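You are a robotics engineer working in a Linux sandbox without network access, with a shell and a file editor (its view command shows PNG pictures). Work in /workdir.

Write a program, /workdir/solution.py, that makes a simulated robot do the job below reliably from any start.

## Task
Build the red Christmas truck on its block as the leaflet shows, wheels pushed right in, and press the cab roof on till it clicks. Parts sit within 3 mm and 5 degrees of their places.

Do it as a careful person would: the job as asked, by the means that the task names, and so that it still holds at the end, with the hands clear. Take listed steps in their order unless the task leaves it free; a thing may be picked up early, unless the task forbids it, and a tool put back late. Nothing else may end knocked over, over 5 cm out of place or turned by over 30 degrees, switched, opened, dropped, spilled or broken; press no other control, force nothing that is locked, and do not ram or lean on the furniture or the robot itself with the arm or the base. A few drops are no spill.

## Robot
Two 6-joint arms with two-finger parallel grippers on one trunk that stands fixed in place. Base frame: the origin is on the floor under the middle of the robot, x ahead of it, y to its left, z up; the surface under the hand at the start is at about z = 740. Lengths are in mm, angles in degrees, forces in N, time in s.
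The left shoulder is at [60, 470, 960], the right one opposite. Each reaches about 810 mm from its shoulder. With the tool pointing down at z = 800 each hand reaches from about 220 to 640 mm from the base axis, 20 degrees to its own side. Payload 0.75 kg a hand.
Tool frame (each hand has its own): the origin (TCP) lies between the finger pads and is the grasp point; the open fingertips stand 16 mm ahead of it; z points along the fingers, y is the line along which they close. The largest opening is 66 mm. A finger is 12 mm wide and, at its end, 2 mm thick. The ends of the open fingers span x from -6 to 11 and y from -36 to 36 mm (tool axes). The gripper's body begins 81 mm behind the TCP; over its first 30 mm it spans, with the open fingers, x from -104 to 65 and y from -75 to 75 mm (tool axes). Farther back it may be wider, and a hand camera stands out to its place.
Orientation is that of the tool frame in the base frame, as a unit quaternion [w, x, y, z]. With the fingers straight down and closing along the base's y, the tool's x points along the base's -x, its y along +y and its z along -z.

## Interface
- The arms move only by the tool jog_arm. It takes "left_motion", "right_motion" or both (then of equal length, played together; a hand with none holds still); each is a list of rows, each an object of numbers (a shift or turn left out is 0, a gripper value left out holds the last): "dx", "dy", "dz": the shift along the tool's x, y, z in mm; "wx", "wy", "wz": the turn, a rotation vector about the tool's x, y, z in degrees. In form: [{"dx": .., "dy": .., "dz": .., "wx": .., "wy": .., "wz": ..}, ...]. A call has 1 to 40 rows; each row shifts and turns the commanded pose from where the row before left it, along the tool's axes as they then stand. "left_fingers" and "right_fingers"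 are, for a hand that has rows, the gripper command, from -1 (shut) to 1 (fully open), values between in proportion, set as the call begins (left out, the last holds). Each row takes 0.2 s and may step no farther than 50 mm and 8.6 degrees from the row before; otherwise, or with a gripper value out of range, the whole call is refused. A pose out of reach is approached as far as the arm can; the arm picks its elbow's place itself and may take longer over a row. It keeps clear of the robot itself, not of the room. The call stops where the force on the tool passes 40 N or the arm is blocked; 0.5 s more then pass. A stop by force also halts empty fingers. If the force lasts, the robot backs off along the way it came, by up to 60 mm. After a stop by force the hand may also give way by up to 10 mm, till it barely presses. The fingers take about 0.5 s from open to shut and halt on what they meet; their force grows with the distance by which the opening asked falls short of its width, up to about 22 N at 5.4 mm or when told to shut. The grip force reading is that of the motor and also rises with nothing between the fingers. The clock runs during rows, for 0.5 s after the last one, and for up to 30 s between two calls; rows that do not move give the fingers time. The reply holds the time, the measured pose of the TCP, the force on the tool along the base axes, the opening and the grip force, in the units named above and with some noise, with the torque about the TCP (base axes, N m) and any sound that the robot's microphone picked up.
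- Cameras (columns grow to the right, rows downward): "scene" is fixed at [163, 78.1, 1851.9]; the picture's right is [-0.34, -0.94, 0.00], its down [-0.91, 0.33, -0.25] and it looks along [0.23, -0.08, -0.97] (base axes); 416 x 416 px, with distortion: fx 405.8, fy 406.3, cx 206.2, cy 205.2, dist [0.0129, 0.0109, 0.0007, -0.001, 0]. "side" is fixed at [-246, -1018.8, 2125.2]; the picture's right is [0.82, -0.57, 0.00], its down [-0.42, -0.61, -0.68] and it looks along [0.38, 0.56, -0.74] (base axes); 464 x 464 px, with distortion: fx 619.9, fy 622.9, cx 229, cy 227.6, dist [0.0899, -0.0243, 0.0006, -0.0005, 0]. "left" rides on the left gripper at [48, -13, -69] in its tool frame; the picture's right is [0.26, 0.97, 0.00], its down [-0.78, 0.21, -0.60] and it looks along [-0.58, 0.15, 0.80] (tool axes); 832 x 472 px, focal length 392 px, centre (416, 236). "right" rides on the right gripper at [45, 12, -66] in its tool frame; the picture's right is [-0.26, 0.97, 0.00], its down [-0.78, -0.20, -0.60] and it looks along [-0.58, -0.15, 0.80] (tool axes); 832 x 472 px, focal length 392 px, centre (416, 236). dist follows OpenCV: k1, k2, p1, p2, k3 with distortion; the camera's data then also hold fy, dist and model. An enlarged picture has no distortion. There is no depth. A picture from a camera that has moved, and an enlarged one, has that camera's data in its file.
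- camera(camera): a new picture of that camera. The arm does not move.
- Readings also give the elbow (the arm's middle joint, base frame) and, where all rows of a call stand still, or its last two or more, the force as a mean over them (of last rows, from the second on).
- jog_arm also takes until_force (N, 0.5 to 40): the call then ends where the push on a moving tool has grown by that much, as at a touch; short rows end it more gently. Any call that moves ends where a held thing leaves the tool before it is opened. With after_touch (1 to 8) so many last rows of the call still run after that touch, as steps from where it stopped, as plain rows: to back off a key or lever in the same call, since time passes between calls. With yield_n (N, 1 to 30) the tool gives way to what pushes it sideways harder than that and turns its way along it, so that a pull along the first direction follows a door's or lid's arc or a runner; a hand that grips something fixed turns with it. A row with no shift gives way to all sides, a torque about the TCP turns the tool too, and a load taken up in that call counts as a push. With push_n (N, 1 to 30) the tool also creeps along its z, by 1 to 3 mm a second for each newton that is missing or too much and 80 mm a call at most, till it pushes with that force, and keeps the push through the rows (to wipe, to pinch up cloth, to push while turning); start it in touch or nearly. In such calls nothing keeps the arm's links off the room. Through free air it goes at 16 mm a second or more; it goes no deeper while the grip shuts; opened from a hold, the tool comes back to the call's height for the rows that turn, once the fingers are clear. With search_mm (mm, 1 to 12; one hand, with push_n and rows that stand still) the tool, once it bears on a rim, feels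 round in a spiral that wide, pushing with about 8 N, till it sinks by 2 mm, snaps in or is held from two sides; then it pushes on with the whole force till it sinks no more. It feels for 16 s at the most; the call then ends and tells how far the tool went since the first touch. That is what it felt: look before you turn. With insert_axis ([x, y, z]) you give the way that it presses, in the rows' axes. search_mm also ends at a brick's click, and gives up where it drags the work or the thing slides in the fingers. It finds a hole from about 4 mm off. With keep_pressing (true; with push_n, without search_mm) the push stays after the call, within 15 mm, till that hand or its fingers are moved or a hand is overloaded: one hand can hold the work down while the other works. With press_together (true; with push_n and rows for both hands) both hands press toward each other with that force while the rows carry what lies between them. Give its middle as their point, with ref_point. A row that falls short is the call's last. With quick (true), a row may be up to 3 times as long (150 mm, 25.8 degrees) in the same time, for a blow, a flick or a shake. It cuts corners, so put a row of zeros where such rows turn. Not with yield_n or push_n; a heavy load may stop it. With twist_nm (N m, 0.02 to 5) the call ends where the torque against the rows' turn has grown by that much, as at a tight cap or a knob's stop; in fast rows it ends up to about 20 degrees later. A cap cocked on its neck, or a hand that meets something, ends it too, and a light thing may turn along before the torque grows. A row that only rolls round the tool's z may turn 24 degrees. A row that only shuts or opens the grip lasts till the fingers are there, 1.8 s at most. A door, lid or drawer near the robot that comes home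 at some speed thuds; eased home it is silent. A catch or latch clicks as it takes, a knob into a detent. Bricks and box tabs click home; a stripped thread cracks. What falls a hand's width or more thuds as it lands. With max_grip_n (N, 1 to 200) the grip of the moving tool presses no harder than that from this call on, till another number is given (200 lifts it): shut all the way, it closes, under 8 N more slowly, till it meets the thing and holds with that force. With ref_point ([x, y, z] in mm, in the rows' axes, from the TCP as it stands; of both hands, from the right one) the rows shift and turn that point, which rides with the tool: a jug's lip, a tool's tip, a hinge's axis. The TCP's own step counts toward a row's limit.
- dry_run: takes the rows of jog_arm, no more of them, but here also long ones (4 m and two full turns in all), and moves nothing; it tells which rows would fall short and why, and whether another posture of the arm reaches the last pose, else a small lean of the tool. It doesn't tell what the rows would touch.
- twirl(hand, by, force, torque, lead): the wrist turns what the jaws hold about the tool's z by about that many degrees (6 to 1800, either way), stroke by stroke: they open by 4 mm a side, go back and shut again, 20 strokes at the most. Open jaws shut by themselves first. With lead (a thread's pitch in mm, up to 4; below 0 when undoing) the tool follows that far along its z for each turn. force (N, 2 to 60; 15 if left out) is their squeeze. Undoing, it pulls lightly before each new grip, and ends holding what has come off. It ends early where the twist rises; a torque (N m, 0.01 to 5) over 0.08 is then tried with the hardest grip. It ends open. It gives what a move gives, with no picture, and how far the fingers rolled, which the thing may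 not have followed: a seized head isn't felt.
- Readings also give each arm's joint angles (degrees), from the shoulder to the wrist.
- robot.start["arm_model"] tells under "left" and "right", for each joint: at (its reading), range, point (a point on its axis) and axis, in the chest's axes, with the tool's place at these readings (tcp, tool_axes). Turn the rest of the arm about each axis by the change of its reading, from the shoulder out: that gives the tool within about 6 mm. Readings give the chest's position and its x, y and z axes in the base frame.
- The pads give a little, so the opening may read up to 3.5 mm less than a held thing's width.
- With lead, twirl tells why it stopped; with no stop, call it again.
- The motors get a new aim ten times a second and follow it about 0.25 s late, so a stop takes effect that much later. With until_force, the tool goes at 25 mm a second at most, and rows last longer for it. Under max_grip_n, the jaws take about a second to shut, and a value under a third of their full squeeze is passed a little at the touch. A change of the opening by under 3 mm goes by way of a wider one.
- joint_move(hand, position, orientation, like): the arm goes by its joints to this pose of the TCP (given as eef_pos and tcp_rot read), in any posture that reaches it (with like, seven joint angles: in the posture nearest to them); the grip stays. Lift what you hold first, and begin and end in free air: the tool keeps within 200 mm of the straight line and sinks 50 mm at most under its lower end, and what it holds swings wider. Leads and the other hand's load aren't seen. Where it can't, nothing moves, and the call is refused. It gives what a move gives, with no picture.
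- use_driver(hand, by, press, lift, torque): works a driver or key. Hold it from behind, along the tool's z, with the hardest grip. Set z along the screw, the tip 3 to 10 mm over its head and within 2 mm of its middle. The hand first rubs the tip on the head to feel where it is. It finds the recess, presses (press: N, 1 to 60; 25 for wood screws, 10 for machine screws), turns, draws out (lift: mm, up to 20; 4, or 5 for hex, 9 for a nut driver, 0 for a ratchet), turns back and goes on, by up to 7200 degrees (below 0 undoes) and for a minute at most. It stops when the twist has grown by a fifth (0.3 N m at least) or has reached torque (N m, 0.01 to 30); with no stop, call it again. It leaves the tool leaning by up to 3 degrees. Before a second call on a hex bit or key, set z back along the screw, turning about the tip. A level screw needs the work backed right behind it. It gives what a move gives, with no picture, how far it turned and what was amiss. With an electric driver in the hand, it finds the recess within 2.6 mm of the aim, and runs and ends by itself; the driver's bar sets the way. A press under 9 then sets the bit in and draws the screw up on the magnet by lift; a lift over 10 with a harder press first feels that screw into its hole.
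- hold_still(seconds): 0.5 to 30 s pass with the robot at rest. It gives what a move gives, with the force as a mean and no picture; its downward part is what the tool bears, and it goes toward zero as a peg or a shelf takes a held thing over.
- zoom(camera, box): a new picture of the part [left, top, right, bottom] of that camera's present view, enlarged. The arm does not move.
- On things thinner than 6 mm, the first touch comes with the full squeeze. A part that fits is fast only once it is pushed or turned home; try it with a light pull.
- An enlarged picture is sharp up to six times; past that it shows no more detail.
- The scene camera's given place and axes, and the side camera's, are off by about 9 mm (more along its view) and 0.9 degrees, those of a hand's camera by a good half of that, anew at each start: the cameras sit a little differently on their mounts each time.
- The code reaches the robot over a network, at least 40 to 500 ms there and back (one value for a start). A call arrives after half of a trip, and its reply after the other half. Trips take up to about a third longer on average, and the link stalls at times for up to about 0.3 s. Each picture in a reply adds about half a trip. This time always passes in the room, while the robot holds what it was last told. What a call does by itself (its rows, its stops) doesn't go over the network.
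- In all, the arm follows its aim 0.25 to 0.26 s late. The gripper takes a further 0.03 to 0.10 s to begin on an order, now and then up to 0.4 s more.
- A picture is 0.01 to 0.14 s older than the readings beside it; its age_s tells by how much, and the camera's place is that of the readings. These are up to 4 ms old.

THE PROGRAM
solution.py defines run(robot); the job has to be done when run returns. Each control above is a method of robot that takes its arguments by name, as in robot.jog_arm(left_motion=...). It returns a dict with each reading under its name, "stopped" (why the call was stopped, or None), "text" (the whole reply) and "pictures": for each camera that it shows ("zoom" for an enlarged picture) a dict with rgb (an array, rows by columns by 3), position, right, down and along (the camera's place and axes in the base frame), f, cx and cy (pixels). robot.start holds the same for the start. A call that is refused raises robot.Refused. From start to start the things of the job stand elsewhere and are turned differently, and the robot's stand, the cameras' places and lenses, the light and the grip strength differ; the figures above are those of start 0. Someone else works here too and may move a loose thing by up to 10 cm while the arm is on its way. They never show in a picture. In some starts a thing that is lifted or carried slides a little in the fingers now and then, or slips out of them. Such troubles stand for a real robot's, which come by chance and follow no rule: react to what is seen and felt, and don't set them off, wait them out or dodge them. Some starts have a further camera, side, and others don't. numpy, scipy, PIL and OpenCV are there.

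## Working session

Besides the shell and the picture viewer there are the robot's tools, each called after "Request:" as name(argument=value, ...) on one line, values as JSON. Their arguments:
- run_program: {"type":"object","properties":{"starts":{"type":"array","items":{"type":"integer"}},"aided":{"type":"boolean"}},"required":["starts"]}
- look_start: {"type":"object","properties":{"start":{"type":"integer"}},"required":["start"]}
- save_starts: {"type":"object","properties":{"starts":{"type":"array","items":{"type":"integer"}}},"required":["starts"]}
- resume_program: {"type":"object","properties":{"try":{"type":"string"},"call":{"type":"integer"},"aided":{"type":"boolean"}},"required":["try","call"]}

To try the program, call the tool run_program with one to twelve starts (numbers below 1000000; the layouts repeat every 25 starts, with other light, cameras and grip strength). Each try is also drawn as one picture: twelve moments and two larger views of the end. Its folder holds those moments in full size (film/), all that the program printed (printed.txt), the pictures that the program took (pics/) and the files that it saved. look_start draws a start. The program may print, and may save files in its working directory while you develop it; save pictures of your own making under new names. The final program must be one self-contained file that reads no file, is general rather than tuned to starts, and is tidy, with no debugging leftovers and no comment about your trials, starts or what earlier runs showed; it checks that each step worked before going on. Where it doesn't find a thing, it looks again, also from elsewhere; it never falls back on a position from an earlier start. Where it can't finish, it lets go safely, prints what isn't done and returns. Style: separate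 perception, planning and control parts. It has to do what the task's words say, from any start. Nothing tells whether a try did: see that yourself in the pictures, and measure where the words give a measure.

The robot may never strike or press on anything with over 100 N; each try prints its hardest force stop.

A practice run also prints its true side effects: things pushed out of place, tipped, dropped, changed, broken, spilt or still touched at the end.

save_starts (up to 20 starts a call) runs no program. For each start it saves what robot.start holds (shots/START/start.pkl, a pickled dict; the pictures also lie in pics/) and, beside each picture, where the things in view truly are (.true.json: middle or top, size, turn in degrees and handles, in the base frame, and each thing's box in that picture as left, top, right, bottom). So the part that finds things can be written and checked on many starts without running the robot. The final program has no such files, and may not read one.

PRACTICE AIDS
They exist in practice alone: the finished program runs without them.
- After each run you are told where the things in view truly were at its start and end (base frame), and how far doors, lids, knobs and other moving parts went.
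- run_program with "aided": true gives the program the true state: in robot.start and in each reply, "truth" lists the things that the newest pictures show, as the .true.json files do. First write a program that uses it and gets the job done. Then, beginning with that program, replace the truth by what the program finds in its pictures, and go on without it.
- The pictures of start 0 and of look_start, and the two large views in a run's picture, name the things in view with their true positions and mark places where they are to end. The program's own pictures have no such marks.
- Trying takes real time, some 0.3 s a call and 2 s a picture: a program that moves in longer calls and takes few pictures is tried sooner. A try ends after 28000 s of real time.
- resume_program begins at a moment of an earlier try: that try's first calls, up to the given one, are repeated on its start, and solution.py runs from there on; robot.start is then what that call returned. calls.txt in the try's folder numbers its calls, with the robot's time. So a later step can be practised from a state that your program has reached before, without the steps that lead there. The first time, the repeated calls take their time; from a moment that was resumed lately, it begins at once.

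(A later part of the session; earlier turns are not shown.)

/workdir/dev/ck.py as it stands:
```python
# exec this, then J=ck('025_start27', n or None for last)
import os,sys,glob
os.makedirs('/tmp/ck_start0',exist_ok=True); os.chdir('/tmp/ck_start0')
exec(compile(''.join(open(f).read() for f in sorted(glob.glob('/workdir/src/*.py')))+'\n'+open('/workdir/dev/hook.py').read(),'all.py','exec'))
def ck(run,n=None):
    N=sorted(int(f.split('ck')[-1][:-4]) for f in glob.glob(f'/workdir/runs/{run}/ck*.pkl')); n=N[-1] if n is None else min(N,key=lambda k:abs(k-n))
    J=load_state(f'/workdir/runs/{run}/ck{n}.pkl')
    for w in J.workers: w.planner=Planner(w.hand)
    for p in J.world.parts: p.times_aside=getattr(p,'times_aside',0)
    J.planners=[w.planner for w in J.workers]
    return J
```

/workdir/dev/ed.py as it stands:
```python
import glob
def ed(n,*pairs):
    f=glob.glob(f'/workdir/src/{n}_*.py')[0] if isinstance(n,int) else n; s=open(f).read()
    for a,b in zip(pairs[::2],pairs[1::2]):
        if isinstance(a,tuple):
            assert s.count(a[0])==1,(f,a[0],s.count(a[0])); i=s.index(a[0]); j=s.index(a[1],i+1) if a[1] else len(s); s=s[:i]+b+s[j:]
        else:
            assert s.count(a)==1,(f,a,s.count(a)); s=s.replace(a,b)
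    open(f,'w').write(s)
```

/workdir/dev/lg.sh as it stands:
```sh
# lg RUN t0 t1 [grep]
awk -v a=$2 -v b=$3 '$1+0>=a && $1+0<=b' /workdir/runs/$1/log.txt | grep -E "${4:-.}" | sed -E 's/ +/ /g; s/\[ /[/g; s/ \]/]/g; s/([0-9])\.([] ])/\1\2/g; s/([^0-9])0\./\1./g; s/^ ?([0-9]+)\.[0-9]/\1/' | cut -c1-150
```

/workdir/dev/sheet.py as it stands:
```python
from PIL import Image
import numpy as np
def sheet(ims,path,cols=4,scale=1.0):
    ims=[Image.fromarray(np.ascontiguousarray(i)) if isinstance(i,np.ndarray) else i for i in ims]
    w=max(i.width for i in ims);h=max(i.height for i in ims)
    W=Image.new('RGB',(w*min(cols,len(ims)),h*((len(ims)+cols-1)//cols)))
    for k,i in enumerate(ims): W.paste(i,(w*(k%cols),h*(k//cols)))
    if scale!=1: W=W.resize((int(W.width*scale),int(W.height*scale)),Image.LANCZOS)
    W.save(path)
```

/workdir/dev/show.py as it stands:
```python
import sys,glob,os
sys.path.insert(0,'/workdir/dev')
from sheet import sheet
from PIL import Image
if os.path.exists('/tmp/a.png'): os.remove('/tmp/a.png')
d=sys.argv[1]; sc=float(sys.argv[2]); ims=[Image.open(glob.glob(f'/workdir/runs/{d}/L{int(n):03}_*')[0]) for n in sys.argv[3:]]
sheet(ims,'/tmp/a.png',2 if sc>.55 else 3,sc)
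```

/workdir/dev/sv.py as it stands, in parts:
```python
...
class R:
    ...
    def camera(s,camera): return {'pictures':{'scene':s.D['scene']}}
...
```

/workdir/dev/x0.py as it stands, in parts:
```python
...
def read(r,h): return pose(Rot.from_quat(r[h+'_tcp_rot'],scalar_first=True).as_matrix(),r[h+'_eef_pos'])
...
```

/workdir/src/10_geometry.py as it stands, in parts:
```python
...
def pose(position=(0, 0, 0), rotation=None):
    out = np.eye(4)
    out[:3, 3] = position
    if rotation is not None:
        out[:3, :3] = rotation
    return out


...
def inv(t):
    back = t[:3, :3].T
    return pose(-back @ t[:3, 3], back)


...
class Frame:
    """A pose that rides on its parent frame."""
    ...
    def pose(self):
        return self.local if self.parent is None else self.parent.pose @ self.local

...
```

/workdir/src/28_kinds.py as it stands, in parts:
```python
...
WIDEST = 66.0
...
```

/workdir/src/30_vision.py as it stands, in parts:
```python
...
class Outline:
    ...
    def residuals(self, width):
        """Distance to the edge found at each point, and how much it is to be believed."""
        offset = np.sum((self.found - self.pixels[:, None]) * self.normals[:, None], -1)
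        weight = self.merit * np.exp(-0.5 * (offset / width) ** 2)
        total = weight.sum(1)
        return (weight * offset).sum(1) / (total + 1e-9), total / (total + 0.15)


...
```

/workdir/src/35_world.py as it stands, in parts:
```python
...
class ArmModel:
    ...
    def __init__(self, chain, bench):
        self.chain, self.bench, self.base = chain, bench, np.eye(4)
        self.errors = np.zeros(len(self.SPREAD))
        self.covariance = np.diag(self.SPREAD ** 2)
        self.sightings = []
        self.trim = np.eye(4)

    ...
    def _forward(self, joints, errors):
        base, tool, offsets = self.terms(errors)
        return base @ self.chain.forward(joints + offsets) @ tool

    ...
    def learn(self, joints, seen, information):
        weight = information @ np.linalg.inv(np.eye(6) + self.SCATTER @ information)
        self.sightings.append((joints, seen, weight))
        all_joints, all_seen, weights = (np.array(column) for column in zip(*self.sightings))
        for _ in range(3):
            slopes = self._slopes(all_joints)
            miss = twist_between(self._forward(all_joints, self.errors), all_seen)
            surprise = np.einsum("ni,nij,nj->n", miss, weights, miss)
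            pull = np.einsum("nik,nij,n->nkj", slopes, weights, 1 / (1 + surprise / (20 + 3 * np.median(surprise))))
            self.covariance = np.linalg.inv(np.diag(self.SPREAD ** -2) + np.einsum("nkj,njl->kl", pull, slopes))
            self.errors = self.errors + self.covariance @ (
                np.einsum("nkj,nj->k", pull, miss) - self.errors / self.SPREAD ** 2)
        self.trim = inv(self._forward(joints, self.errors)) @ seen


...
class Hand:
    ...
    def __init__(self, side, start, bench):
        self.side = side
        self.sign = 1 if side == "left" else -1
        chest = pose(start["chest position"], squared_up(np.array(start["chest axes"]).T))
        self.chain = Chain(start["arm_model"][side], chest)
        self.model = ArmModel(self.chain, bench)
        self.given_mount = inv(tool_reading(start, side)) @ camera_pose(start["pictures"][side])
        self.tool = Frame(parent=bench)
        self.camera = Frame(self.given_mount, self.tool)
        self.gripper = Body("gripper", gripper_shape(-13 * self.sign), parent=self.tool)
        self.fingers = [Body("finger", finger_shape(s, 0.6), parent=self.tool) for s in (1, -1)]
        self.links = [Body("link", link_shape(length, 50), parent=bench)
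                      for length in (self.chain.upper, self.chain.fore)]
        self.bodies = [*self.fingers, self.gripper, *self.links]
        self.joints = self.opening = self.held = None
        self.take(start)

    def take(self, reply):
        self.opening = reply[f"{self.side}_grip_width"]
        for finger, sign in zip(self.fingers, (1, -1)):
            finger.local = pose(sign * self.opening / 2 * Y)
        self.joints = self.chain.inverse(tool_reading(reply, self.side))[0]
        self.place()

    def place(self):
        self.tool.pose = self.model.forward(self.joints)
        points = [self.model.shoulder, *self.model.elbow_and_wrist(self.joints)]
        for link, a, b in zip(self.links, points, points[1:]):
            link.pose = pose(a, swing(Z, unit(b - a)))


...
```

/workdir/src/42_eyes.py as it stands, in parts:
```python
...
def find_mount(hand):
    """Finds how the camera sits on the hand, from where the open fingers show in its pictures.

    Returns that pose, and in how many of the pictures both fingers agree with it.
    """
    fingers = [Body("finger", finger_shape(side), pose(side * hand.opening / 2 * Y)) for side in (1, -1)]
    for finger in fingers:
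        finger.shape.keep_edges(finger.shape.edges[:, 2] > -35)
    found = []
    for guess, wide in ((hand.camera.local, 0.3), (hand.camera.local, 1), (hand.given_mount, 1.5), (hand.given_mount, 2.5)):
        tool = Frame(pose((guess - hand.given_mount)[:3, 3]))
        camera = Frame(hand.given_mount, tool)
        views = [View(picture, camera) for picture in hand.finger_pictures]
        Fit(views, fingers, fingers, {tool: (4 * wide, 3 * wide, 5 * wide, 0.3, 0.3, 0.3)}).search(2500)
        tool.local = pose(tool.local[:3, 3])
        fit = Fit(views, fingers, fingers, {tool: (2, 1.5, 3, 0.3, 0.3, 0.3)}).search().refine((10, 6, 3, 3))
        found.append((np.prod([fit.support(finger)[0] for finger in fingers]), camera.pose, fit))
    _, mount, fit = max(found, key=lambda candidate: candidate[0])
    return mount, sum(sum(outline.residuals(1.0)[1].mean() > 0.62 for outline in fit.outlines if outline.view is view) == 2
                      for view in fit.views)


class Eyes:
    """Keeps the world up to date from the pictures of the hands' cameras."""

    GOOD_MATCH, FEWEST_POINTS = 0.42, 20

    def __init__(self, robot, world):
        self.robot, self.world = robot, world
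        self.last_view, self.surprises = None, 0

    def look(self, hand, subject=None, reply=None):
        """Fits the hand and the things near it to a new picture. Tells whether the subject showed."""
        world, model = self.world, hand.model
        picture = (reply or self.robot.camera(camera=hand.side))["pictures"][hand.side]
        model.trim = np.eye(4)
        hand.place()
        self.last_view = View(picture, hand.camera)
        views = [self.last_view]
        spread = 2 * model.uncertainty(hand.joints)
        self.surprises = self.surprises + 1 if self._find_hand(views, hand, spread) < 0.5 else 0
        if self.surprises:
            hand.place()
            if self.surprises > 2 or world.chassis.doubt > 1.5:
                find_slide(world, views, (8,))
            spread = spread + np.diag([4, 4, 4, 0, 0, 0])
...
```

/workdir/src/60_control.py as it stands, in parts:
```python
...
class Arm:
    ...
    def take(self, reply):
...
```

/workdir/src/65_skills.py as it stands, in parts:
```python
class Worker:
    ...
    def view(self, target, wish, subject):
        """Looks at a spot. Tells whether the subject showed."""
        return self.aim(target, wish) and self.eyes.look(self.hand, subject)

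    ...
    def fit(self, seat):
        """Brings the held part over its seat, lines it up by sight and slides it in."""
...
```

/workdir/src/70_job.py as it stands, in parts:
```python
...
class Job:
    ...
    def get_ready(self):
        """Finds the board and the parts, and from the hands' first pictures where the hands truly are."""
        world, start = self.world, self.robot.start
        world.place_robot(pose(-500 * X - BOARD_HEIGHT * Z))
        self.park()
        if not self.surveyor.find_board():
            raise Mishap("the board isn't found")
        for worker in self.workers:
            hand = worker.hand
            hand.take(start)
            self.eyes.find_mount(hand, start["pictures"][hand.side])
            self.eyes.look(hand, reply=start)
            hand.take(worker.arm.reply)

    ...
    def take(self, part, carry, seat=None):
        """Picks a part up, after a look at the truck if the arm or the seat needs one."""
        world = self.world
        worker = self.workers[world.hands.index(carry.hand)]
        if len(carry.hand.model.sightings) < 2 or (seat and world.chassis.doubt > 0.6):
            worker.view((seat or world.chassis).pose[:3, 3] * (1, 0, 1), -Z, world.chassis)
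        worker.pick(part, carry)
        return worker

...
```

```bash
cd /workdir && cat > /tmp/e.py <<'E'
exec(open('/workdir/dev/ed.py').read())
ed(42,('''    found = []
    for guess, wide in''','''        camera = Frame(hand.given_mount, tool)'''),
'''    found, known = [], (hand.camera.local - hand.given_mount)[:3, 3]
    for guess, wide in ((known, 0.3), (known, 1), (0 * known, 1.5), (0 * known, 2.5)):
        tool = Frame(pose(guess))
''',
('''    return mount, sum(sum(''','''

class Eyes'''),'''    doubtful = {outline.view for outline in fit.outlines if outline.residuals(1.0)[1].mean() < 0.62}
    return mount, len(fit.views) - len(doubtful)
''',
'''        model.trim = np.eye(4)
        hand.place()
''','''        if hand.opening > WIDEST - 0.5 and hand.mount_checks < 3:
            hand.finger_pictures = hand.finger_pictures[-5:] + [picture]
            mount, hand.mount_checks = find_mount(hand)
            hand.remount(mount)
        model.trim = np.eye(4)
        hand.place()
''')
ed(35,'''        self.sightings.append((joints, seen, weight))
        all_joints''','''        self.sightings.append((joints, seen, weight))
        self.refit()
        self.trim = inv(self._forward(joints, self.errors)) @ seen

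    def refit(self):
        all_joints''',
'''SPREAD ** 2)
        self.trim = inv(self._forward(joints, self.errors)) @ seen
''','''SPREAD ** 2)
''',
'''        self.joints = self.opening = self.held = None
        self.take(start)
''','''        self.joints = self.opening = self.held = None
        self.finger_pictures, self.mount_checks = [], 0
        self.take(start)

    def remount(self, mount):
        """What the camera has seen so far stays, so the tool was elsewhere."""
        model, change = self.model, self.camera.local @ inv(mount)
        self.camera.local = mount
        if model.sightings:
            model.sightings = [(joints, seen @ change, weight) for joints, seen, weight in model.sightings]
            model.refit()
''')
ed(70,'''            self.eyes.find_mount(hand, start["pictures"][hand.side])
''','',
'''        if len(carry.hand.model.sightings) < 2 or (seat''','''        if not carry.hand.mount_checks:
            worker.view((-60, 150 * carry.hand.sign, 0), -Z, None)
        if carry.hand.mount_checks < 2 or (seat''')
E
python /tmp/e.py; grep -n "MISHAP" runs/030_start39/log.txt | head -2; bash dev/lg.sh 030_start39 1270 1480 | grep -v "creep" | head -60; echo; grep -n MISHAP runs/030_start34/log.txt;  grep -n MISHAP runs/030_start42/log.txt
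```

```text
336:1284.5 MISHAP there is no way to put the stake rail down
338:1286.4 MISHAP there is no way to put the stake rail down
1273 L165 pick b.71 t.4 c.63/.5 True .59/1.0 [.5 .7 .6 0 -.2 .1]
1275 L166 pick b.76 t.2 c.00/.5 True .63/.8 [-.3 .1 -.3 .3 .1 .3]
1282 grip 22.0 [.1 .1 -.1]
1284 L167 watch b.70 t.4 c.32/1.2 True .54/1.1 [3.8 6.2 .3 .8 -.8 2]
1284 MISHAP there is no way to put the stake rail down
1286 L168 watch b.69 t.3 c.54/1.3 True .53/1.0 [-.2 -.1 -0 .1 0 -0]
1286 MISHAP there is no way to put the stake rail down
1288 L169 watch b.67 t.4 c.66/.9 True .52/1.0 [-0 -0 -0 0 0 0]
1288 MISHAP there is no way to put the stake rail down
1290 L170 watch b.68 t.4 c.67/.7 True .52/1.1 [-.1 -0 -0 -0 -0 .1]
1290 MISHAP there is no way to put the stake rail down
1294 CK 598
1300 BENCH [-.1 -0 0] [0 0 -0] [-.1 0 0]
1300 SURVEY L171 2s lost [] new ['stake rail? [-129 -234 6] up[0 1 .1] .72'] lacks []
1310 L172 inspect b.75 t.5 c.62/.6 
1314 L173 inspect b.79 t.3 c.61/.5 
1314 INSPECT L175 4s stake rail [-128 -234 6] up[-0 1 -0] .69 -> stake rail [-127 -234 5] up[-0 1 -0] .70
1314 == right stake rail 1.3s stake rail [-127 -234 5] cost 22 r w23 tilt0 gaze36 skew90 spare21 at[-26 0 18]
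1324 L176 pick b.70 t.7 c.56/.5 True .62/1.0 [.1 -.4 .4 -1.7 .2 -.1]
1327 L177 pick b.68 t.5 c.00/1.2 True .62/.8 [.3 .9 0 .2 0 .3]
1334 grip 22.0 [-1.2 -1.2 -.4]
1336 L178 watch b.69 t.6 c.40/1.6 True .44/1.0 [.5 1.5 -.2 .3 -1.3 .2]
1347 L179 watch b.83 t.2 c.00/1.6 True .50/.9 [-.6 -.8 -.1 -.2 .2 -.2]
1354 L180 put_down b.83 t.5 c.00/1.6 True .61/1.1 [-.1 -.7 .2 1 1.4 -.8]
1354 CK 633
1354 == right stake rail .9s stake rail [-54 -222 6] cost 17 r w10 tilt55 gaze21 skew0 spare22 at[-42 -5 31]
1367 L181 pick b.71 t.5 c.60/.9 True .74/.6 [-.1 -.6 -.1 -.2 .1 -0]
1370 L182 pick b.71 t.5 c.66/.9 True .73/.5 [.5 .1 -.1 0 -.2 .2]
1375 grip 9.0 [-.1 0 -.6]
1377 L183 watch b.66 t.5 c.64/.9 True .73/.5 [-.1 .2 -.4 -.2 .3 -.4]
1385 L184 watch b.82 t.6 c.00/.9 True .67/.5 [-.1 -0 .1 .9 .2 .1]
1393 L185 put_down b.81 t.2 c.00/.9 True .70/.6 [0 .3 -.4 .4 .3 .2]
1393 CK 650
1393 == right stake rail .1s stake rail [-108 -239 22] cost 1 r w6 tilt15 gaze22 skew0 spare21 at[-26 0 24] short0/0
1398 L186 view b.80 t.4 c.67/.5 True .67/.5 [-1.1 1.6 0 0 0 .7]
1403 L187 pick b.84 t.1 c.00/.5 True .79/.8 [-.3 .6 -0 1.1 .1 0]
1406 L188 pick b.83 t.4 c.00/.5 True .76/.8 [-0 .4 -.2 .8 -0 -.1]
1412 grip 5.0 [.1 -.1 -.9]
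1414 L189 watch b.84 t.2 c.00/.5 True .76/2.6 [3 1.8 4.8 5.4 -4.4 -.6]
1425 L190 watch b.80 t.3 c.57/.4 True .75/2.3 [-2.1 -2.1 -2.5 -5.3 3.5 .7]
1431 L191 view b.83 t.4 c.73/.5 True .72/.9 [-.5 -.2 -1.1 -.6 .3 .1]
1438 L192 watch b.81 t.3 c.75/.5 True .71/.8 [-.3 -.2 -.1 -.1 -.3 0]
1438 L193 watch b.80 t.3 c.33/1.2 
1453 land [.1 .3 -.8 .1 1.1 -.9]
1459 peck False
1459 misfit fit right stake rail [14.9 3 .8]
1460 L194 watch b.82 t.2 c.79/.7 True .69/.8 [.2 -.2 -.5 -.6 .6 -.1]
1460 L195 watch b.80 t.4 c.46/.5 
1469 land [-.2 -.4 -1 -.2 -.3 -1.2]
1479 peck True
1479 L196 watch b.82 t.2 c.76/.8 True .68/1.1 [-0 .2 -.5 .2 -.2 .1]
1479 L197 watch b.73 t.2 c.01/1.4 
1479 misfit fit right stake rail [-0 .3 .2]

257: 963.5 MISHAP the left arm can't reach
266:1000.5 MISHAP the tailgate lies otherwise than it seemed
270:1011.1 MISHAP the tailgate lies otherwise than it seemed
55: 257.9 MISHAP the stake rail lies otherwise than it seemed
60: 282.2 MISHAP the fingers missed the stake rail
378:1433.6 MISHAP the stake rail lies otherwise than it seemed
413:1570.1 MISHAP the stake rail is no longer where it was
```

```bash
cd /workdir && bash dev/lg.sh 030_start39 1230 1272 "==|CK|INSP|SURV"; echo; bash dev/lg.sh 030_start34 900 1100 | grep -v creep; echo;  bash dev/lg.sh 030_start42 225 400 "==|CK|INSP|SURV|MISH|pick|grip|watch|put"; bash dev/lg.sh 030_start42 1370 1720 "==|CK|INSP|SURV|MISH|pick|grip|put"; python dev/show.py 030_start39 .63 165 166 167
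```

```text
1243 CK 563
1247 SURVEY L160 2s lost [] new ['stake rail? [-133 -238 6] up[0 1 .1] .72'] lacks []
1262 INSPECT L164 4s stake rail [-133 -238 6] up[-0 1 -0] .69 -> stake rail [-132 -237 5] up[-0 1 -0] .73
1262 == right stake rail 1.7s stake rail [-132 -237 5] cost 22 r w23 tilt0 gaze36 skew90 spare21 at[-26 0 18]

903 L105 pick b.81 t.7 c.00/.4 True .82/.9 [-.6 -.2 -.1 -0 1.9 -.1]
905 L106 pick b.81 t.3 c.00/.4 True .77/.9 [.2 1.2 1.3 .2 -.5 .3]
914 grip 5.3 [0 -.5 .1]
916 L107 watch b.81 t.1 c.00/.4 True .73/.7 [1.1 -1 -.9 -.3 -1.6 3.9]
916 misfit fit tailgate [4.8 2.7 8]
921 OFF 9.34643199848738 [-39.8 70.2 27.3 -35.2 52.3 -109.6] [-40 70.3 25.8 -35.2 53.1 -109.9] [3.8, -3.6, 3.8]
923 L108 watch b.83 t.3 c.40/1.1 True .68/.7 [.9 .9 -.3 1.2 -.6 -.5]
929 L109 view b.78 t.3 c.79/.6 True .80/1.0 [.8 .1 -2.7 .2 -2 .1]
936 L110 watch b.76 t.2 c.79/.5 True .81/.9 [-.6 -.6 -.3 -.4 .7 -.2]
936 L111 watch b.84 t.4 c.79/.5 
940 OFF 14.144294029623742 [-39.6 72.8 31.6 -40.8 46.8 -103.7] [-38.8 72.2 31.2 -40.6 47 -103.9] [-9.6, 10.2, 6.1]
944 OFF 13.65262460322162 [-39.6 72.8 31.6 -40.8 46.8 -103.7] [-38.9 72.3 31.2 -40.9 46.8 -103.8] [5.5, -1.6, 4.7]
949 OFF 12.104121773632137 [-39.6 72.8 31.6 -40.8 46.8 -103.7] [-38.8 72.3 31.6 -41.1 46.7 -103.8] [3.7, -.1, 3.8]
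955 land [-.3 .6 9.7 -.5 .6 8.8]
962 peck False
962 misfit fit tailgate [13.9 3.7 6]
963 L112 watch b.78 t.2 c.77/.6 True .80/1.2 [.5 -29.4 19 -52.8 -.5 -.3]
963 L113 watch b.83 t.4 c.84/.5 
963 MISHAP the left arm can't reach
970 L114 watch b.82 t.1 c.83/.6 True .78/.7 [.2 -0 -0 -0 -.3 .1]
981 L115 watch b.69 t.3 c.63/.7 True .82/.6 [.1 .1 0 -0 -.2 .1]
989 L116 put_down b.73 t.3 c.76/.6 True .81/1.3 [-1.4 .2 -1.3 .3 1.5 -.1]
989 CK 465
989 == tailgate .5s tailgate [-103 234 22] cost 7 l w6 tilt0 gaze36 skew0 spare41 at[0 -20 39]
998 L117 pick b.80 t.6 c.00/.6 True .74/3.1 [2.3 -3.6 .4 -5 -3.1 -.2]
1000 L118 pick b.79 t.4 c.00/.6 True .80/2.2 [.9 -2.5 -1.1 -4.4 -.9 -.8]
1000 MISHAP the tailgate lies otherwise than it seemed
1003 CK 470
1003 == tailgate .5s tailgate [-102 237 21] cost 7 l w6 tilt5 gaze41 skew0 spare25 at[0 -20 39]
1011 L119 pick b.75 t.1 c.39/2.6 True .68/1.4 [-2 5.6 1.4 9.1 2.2 1]
1011 MISHAP the tailgate lies otherwise than it seemed
1014 CK 473
1014 == tailgate .5s tailgate [-103 234 22] cost 7 l w6 tilt0 gaze36 skew0 spare41 at[0 -20 39]
1021 L120 pick b.80 t.7 c.00/3.7 True .76/1.1 [.9 -.4 .3 -.2 -1.1 -.1]
1024 L121 pick b.79 t.2 c.00/3.7 True .77/1.2 [1.2 -.7 0 -1.3 -1.4 -.4]
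1030 grip 5.0 [.1 .6 .2]
1033 L122 watch b.75 t.3 c.00/3.7 True .83/3.3 [2.1 .5 .4 .9 -2.7 -.1]
1039 L123 watch b.77 t.2 c.44/1.4 True .82/2.6 [-.2 0 -.2 -.2 .2 .1]
1047 L124 put_down b.78 t.2 c.67/.7 True .69/2.9 [-1.7 -.3 .2 .3 -.1 .1]
1047 CK 489
1047 == tailgate .1s tailgate [-132 185 23] cost 3 r w6 tilt30 gaze10 skew0 spare14 at[0 0 39] short0/0
1061 L125 view b.81 t.4 c.79/.4 True .79/.4 [.2 -.4 0 0 0 -.1]
1073 L126 pick b.78 t.3 c.00/.4 True .76/1.3 [-0 -.7 -1 -.3 .3 .2]
1076 L127 pick b.72 t.2 c.00/.4 True .74/.8 [-0 -.1 -.3 -.4 .1 -.2]
1082 grip 5.0 [.3 .4 .3]
1084 L128 watch b.79 t.3 c.00/.4 True .80/1.3 [-.2 .5 .3 -0 .3 .8]
1089 L129 watch b.83 t.3 c.78/.4 True .80/1.2 [1 -1.7 -2.2 -.9 -.4 -.3]
1095 L130 view b.76 t.3 c.76/.4 True .83/.9 [-.2 1.2 -3.3 .5 -.6 -.4]

232 L25 watch b.79 t.5 c.00/.4 True .72/1.1 [.1 -0 -0 -0 -.1 -.1]
239 L26 put_down b.82 t.6 c.54/.4 True .77/1.4 [-.1 -0 0 .2 -.4 .9]
255 L27 pick b.84 t.5 c.71/.4 True .48/1.0 [-2.4 -.2 3.2 -4.8 1.1 -.4]
257 L28 pick b.84 t.3 c.00/.4 True .47/1.1 [-3.5 -1.8 3.4 -6.3 3.2 -.7]
257 MISHAP the stake rail lies otherwise than it seemed
260 CK 113
272 L29 pick b.84 t.1 c.00/2.6 True .58/1.0 [-.5 -2.3 -.2 .6 -.2 .2]
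275 L30 pick b.81 t.4 c.00/2.6 True .56/1.8 [4.5 .6 9.6 -.4 -5.2 .7]
282 grip .0 [.5 .7 .1]
282 MISHAP the fingers missed the stake rail
285 CK 123
307 grip 6.8 [.2 0 -.3]
324 grip 7.0 [-.7 -.5 -1.9]
351 SURVEY L35 7s lost ['stake rail? [228 -155 6] up[-0 1 -0] .64', 'stake rail? [172 -155 39] up[.1 -.2 1] .56'] new ['stake rail? [170 -152 5] up[0 
351 == rear right wheel .5s wheel [-55 -124 22] cost 19 l w46 tilt20 gaze56 skew0 spare15 at[0 -10 -3] short7/0
374 L37 pick b.81 t.6 c.00/.4 True .74/1.0 [.1 -.6 .8 -0 -.8 -0]
376 L38 pick b.79 t.5 c.00/.4 True .72/.9 [-0 0 -0 -.2 -.9 -0]
383 grip 44.6 [1 -.8 1.1]
386 L39 watch b.80 t.3 c.00/.4 True .77/1.3 [.2 .1 .2 -.2 .1 -.4]
390 L40 watch b.82 t.3 c.76/.4 True .76/1.1 [-0 -0 0 .1 -0 -.1]
396 L41 watch b.82 t.2 c.73/.4 True .76/1.0 [-0 -.1 -0 .4 -0 -0]
1395 CK 638
1410 INSPECT L163 3s stake rail [171 -153 7] up[0 1 .1] .44 -> stake rail [187 -151 1] up[0 -.9 .4] .78
1421 INSPECT L167 3s stake rail [173 -157 22] up[-0 0 1] .12 -> stake rail [171 -152 6] up[0 .2 1] .49
1421 == left stake rail 1.8s stake rail [171 -152 6] cost 20 r w10 tilt35 gaze9 skew0 spare18 at[42 -5 31]
1433 L168 pick b.82 t.3 c.55/.5 True .55/2.7 [-.8 6.3 -10.9 33.4 1.4 1.2]
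1433 MISHAP the stake rail lies otherwise than it seemed
1436 CK 650
1436 == left stake rail 1.6s stake rail [187 -152 2] cost 21 r w10 tilt35 gaze9 skew0 spare20 at[-42 -5 31]
1445 L169 pick b.83 t.3 c.00/2.6 True .78/.6 [-.2 -.3 -0 -.8 .1 .1]
1448 L170 pick b.77 t.3 c.00/2.6 True .73/.6 [-.1 -.3 -.6 -.5 -.5 -.2]
1454 grip 8.6 [.1 .2 -.1]
1470 L173 put_down b.79 t.2 c.00/2.6 True .74/.6 [-.2 .7 -.1 .2 -.1 -.1]
1470 CK 666
1470 == left stake rail .9s stake rail [-110 -240 22] cost 3 l w6 tilt25 gaze61 skew0 spare35 at[26 0 24] short0/0
1489 L175 pick b.79 t.4 c.00/.5 True .77/.7 [-.2 .1 .2 -.3 .5 .2]
1492 L176 pick b.77 t.3 c.00/.5 True .75/.6 [-.4 -.2 -.2 .2 .2 -.1]
1497 grip 8.9 [.9 -0 .7]
1554 CK 702
1554 == right stake rail 1.1s stake rail [167 -152 -6] cost 35 r w10 tilt60 gaze26 skew0 spare31 at[-42 5 31]
1570 L185 pick b.82 t.4 c.68/.4 False .16/1.7 [0 -0 0 0 -0 -0]
1570 MISHAP the stake rail is no longer where it was
1573 CK 706
1581 SURVEY L186 1s lost [] new ['stake rail? [107 250 20] up[0 -.1 1] .68'] lacks []
1595 INSPECT L190 3s stake rail [109 248 22] up[-0 -.2 1] .53 -> stake rail [105 246 22] up[-0 -0 1] .75
1595 == right stake rail .1s stake rail [105 246 22] cost 1 l w6 tilt10 gaze47 skew0 spare19 at[0 0 24] short0/0
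1615 L192 pick b.82 t.3 c.00/.5 True .78/.8 [-.2 -.3 .3 -.3 -.1 .3]
1618 L193 pick b.80 t.3 c.00/.5 True .79/.8 [.3 .3 -.3 .3 -.2 -.1]
1626 grip 4.9 [-.2 -1 -.1]
```

View /tmp/a.png

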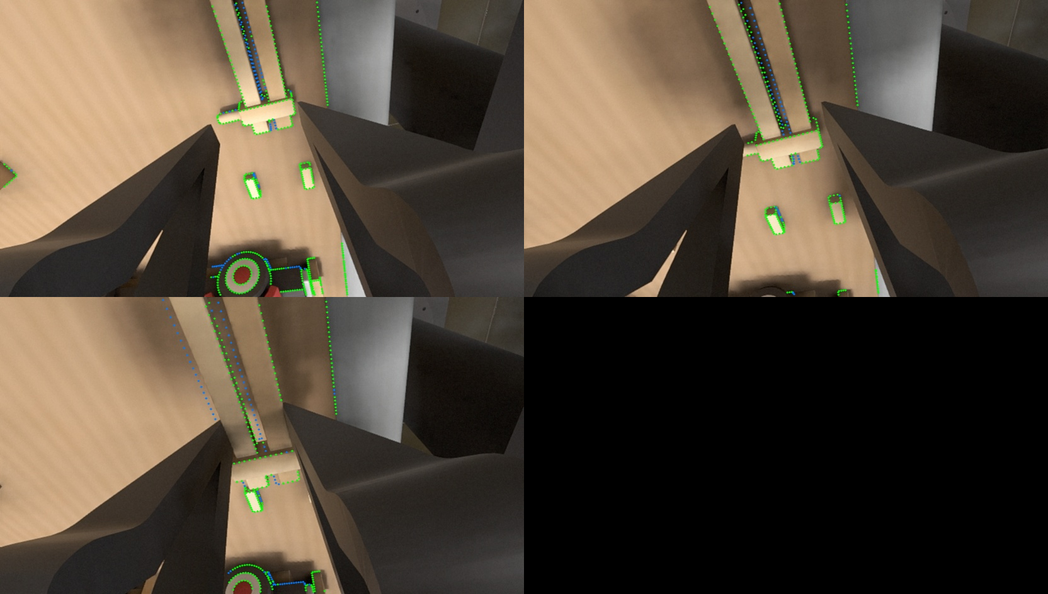

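```bash
cd /workdir && python dev/show.py 030_start34 .8 110 111 112 113; grep "== tailgate" runs/030_start34/log.txt | head -1; cat dev/trav.py; python dev/trav.py 030_start34 915 965
```

```text
 892.4 == tailgate 0.2s tailgate [ 46. 259. 24.] cost 20 l w6 tilt46 gaze10 skew5 spare7 at[ 0. 0. 39.] short5/4
# trav.py RUN t0 t1 : replay jogs, print clearance of parts of the arm
import sys
exec(open('/workdir/dev/ck.py').read())
run,t0,t1=sys.argv[1],float(sys.argv[2]),float(sys.argv[3])
n=[int(l.split()[2]) for l in open(f'/workdir/runs/{run}/log.txt') if ' CK ' in l and float(l.split()[0])<=t0][-1]
J=ck(run,n); W=J.world; R=_pk.load(open(f'/workdir/runs/{run}/rec.pkl','rb'))
for r in R:
    if r['k']=='jog' and t0<=r['t']<=t1 and r['cmd'] is not None:
        w=J.workers[r['side']=='right']; h=w.hand; P=w.planner
        print(r['t'],r['side'],r['tag'][-3:],len(r['cmd']),'want',r['want'],'err',r['q']-r['want'],'F',r['F'],'tcp',r['T'][:3,3])
        if len(sys.argv)>4:
            for q in list(r['cmd'])+[r['q']]:
                if q is not r['q']: q=q-sag_and_friction(h.chain,q)[0]
                T=h.model.forward(q); o=[]
                for nm,pts in (('fing',P.fingers(P.finger_cloud,10.)),('body',P.body_cloud)):
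                    d=[(b.shape.distance(apply(inv(b.pose)@T,pts)).min(),b.name) for b in W.things]; o.append(f'{nm} {min(d)[0]:.0f} {min(d)[1]}')
                print('   ',T[:3,3].round(),T[:3,2],o)
916.6 left ['pick', 'line', 'follow'] 9 want [-16.7  41.   96.7 -66.   45.6 -55.7] err [-0.1 -0.1 -0.1  0.  -0.1  0.1] F [0.5, -1.2, -4.4] tcp [ 44.4 270.4  80.3]
921.0 left ['_travel', 'travel', 'follow'] 17 want [ -39.8   70.2   27.3  -35.2   52.3 -109.6] err [-0.2  0.1 -1.5 -0.1  0.8 -0.3] F [3.8, -3.6, 3.8] tcp [114.1   8.1 145.1]
923.7 left ['_travel', 'travel', 'follow'] 6 want [ -39.8   70.2   27.3  -35.2   52.3 -109.6] err [-0.  -0.3  0.2 -0.4 -0.2  0.3] F [4.6, -2.5, -4.0] tcp [114.5  11.1 139.2]
929.3 right ['_travel', 'travel', 'follow'] 22 want [40.1 33.3 63.7  5.2 63.9  3.3] err [ 0.2  0.  -0.  -0.1 -0.   0. ] F [-8.5, -7.7, -3.8] tcp [ 35.6 -57.7 238.5]
932.9 left ['fit', 'line', 'follow'] 13 want [ -39.2   71.7   26.2  -37.9   53.3 -109.4] err [-0.1  0.1 -0.3 -0.2  0.1 -0.4] F [-2.6, 1.5, -1.3] tcp [114.6  10.4 131. ]
934.9 left ['fit', 'creep', 'follow'] 7 want [ -39.2   72.3   26.9  -38.6   52.3 -108.4] err [-0.1 -0.  -0.1  0.2  0.1 -0. ] F [-6.4, 4.5, -0.5] tcp [114.7  11.7 120. ]
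936.9 left ['fit', 'creep', 'follow'] 7 want [ -39.2   73.    27.5  -39.2   51.4 -107.3] err [-0.1 -0.8 -0.1 -0.1 -0.2 -0.3] F [6.3, -3.2, 4.1] tcp [116.4  10.2 120. ]
940.9 left ['fit', 'land', 'follow'] 13 want [ -39.6   72.8   31.6  -40.8   46.8 -103.7] err [ 0.8 -0.6 -0.4  0.2  0.2 -0.3] F [-9.6, 10.2, 6.1] tcp [123.2  17.9  99.6]
944.9 left ['fit', 'land', 'follow'] 13 want [ -39.6   72.8   31.6  -40.8   46.8 -103.7] err [ 0.8 -0.5 -0.4 -0.1 -0.  -0.1] F [5.5, -1.6, 4.7] tcp [123.2  16.9  99.4]
949.0 left ['fit', 'land', 'follow'] 13 want [ -39.6   72.8   31.6  -40.8   46.8 -103.7] err [ 0.8 -0.6 -0.1 -0.3 -0.1 -0.1] F [3.7, -0.1, 3.8] tcp [122.3  17.5  97.6]
952.4 left ['fit', 'land', 'follow'] 10 want [ -39.6   72.8   31.6  -40.8   46.8 -103.7] err [ 0.8 -0.4 -0.2 -2.6  1.1  0.2] F [-0.5, 2.0, 0.7] tcp [117.1  14.2  99.1]
955.0 left ['fit', 'land', 'follow'] 10 want [ -39.6   72.8   31.6  -40.8   46.8 -103.7] err [ 0.7 -0.4 -0.4 -2.2  1.6 -0.3] F [1.2, 0.4, 0.8] tcp [115.7  14.3  98.9]
959.0 left ['_slide_in', 'creep', 'follow'] 17 want [ -39.6   73.6   31.7  -41.4   46.2 -102.9] err [ 1.  -0.6 -0.4 -2.2  1.8 -0.5] F [6.8, -2.1, 4.0] tcp [118.   16.2  93.4]
962.0 left ['_slide_in', 'creep', 'follow'] 12 want [ -39.6   73.8   31.7  -41.5   46.  -102.6] err [ 1.1 -0.4 -0.4 -2.4  1.9 -0.3] F [-12.5, 12.3, 4.1] tcp [118.4  17.   89.5]
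963.5 left ['fit', 'line', 'follow'] 4 want [ -38.5   73.    31.3  -43.7   48.2 -103.3] err [-0.   0.2 -0.2  0.   0.   0.3] F [10.5, -7.7, -6.5] tcp [118.6  16.6  92.9]
```

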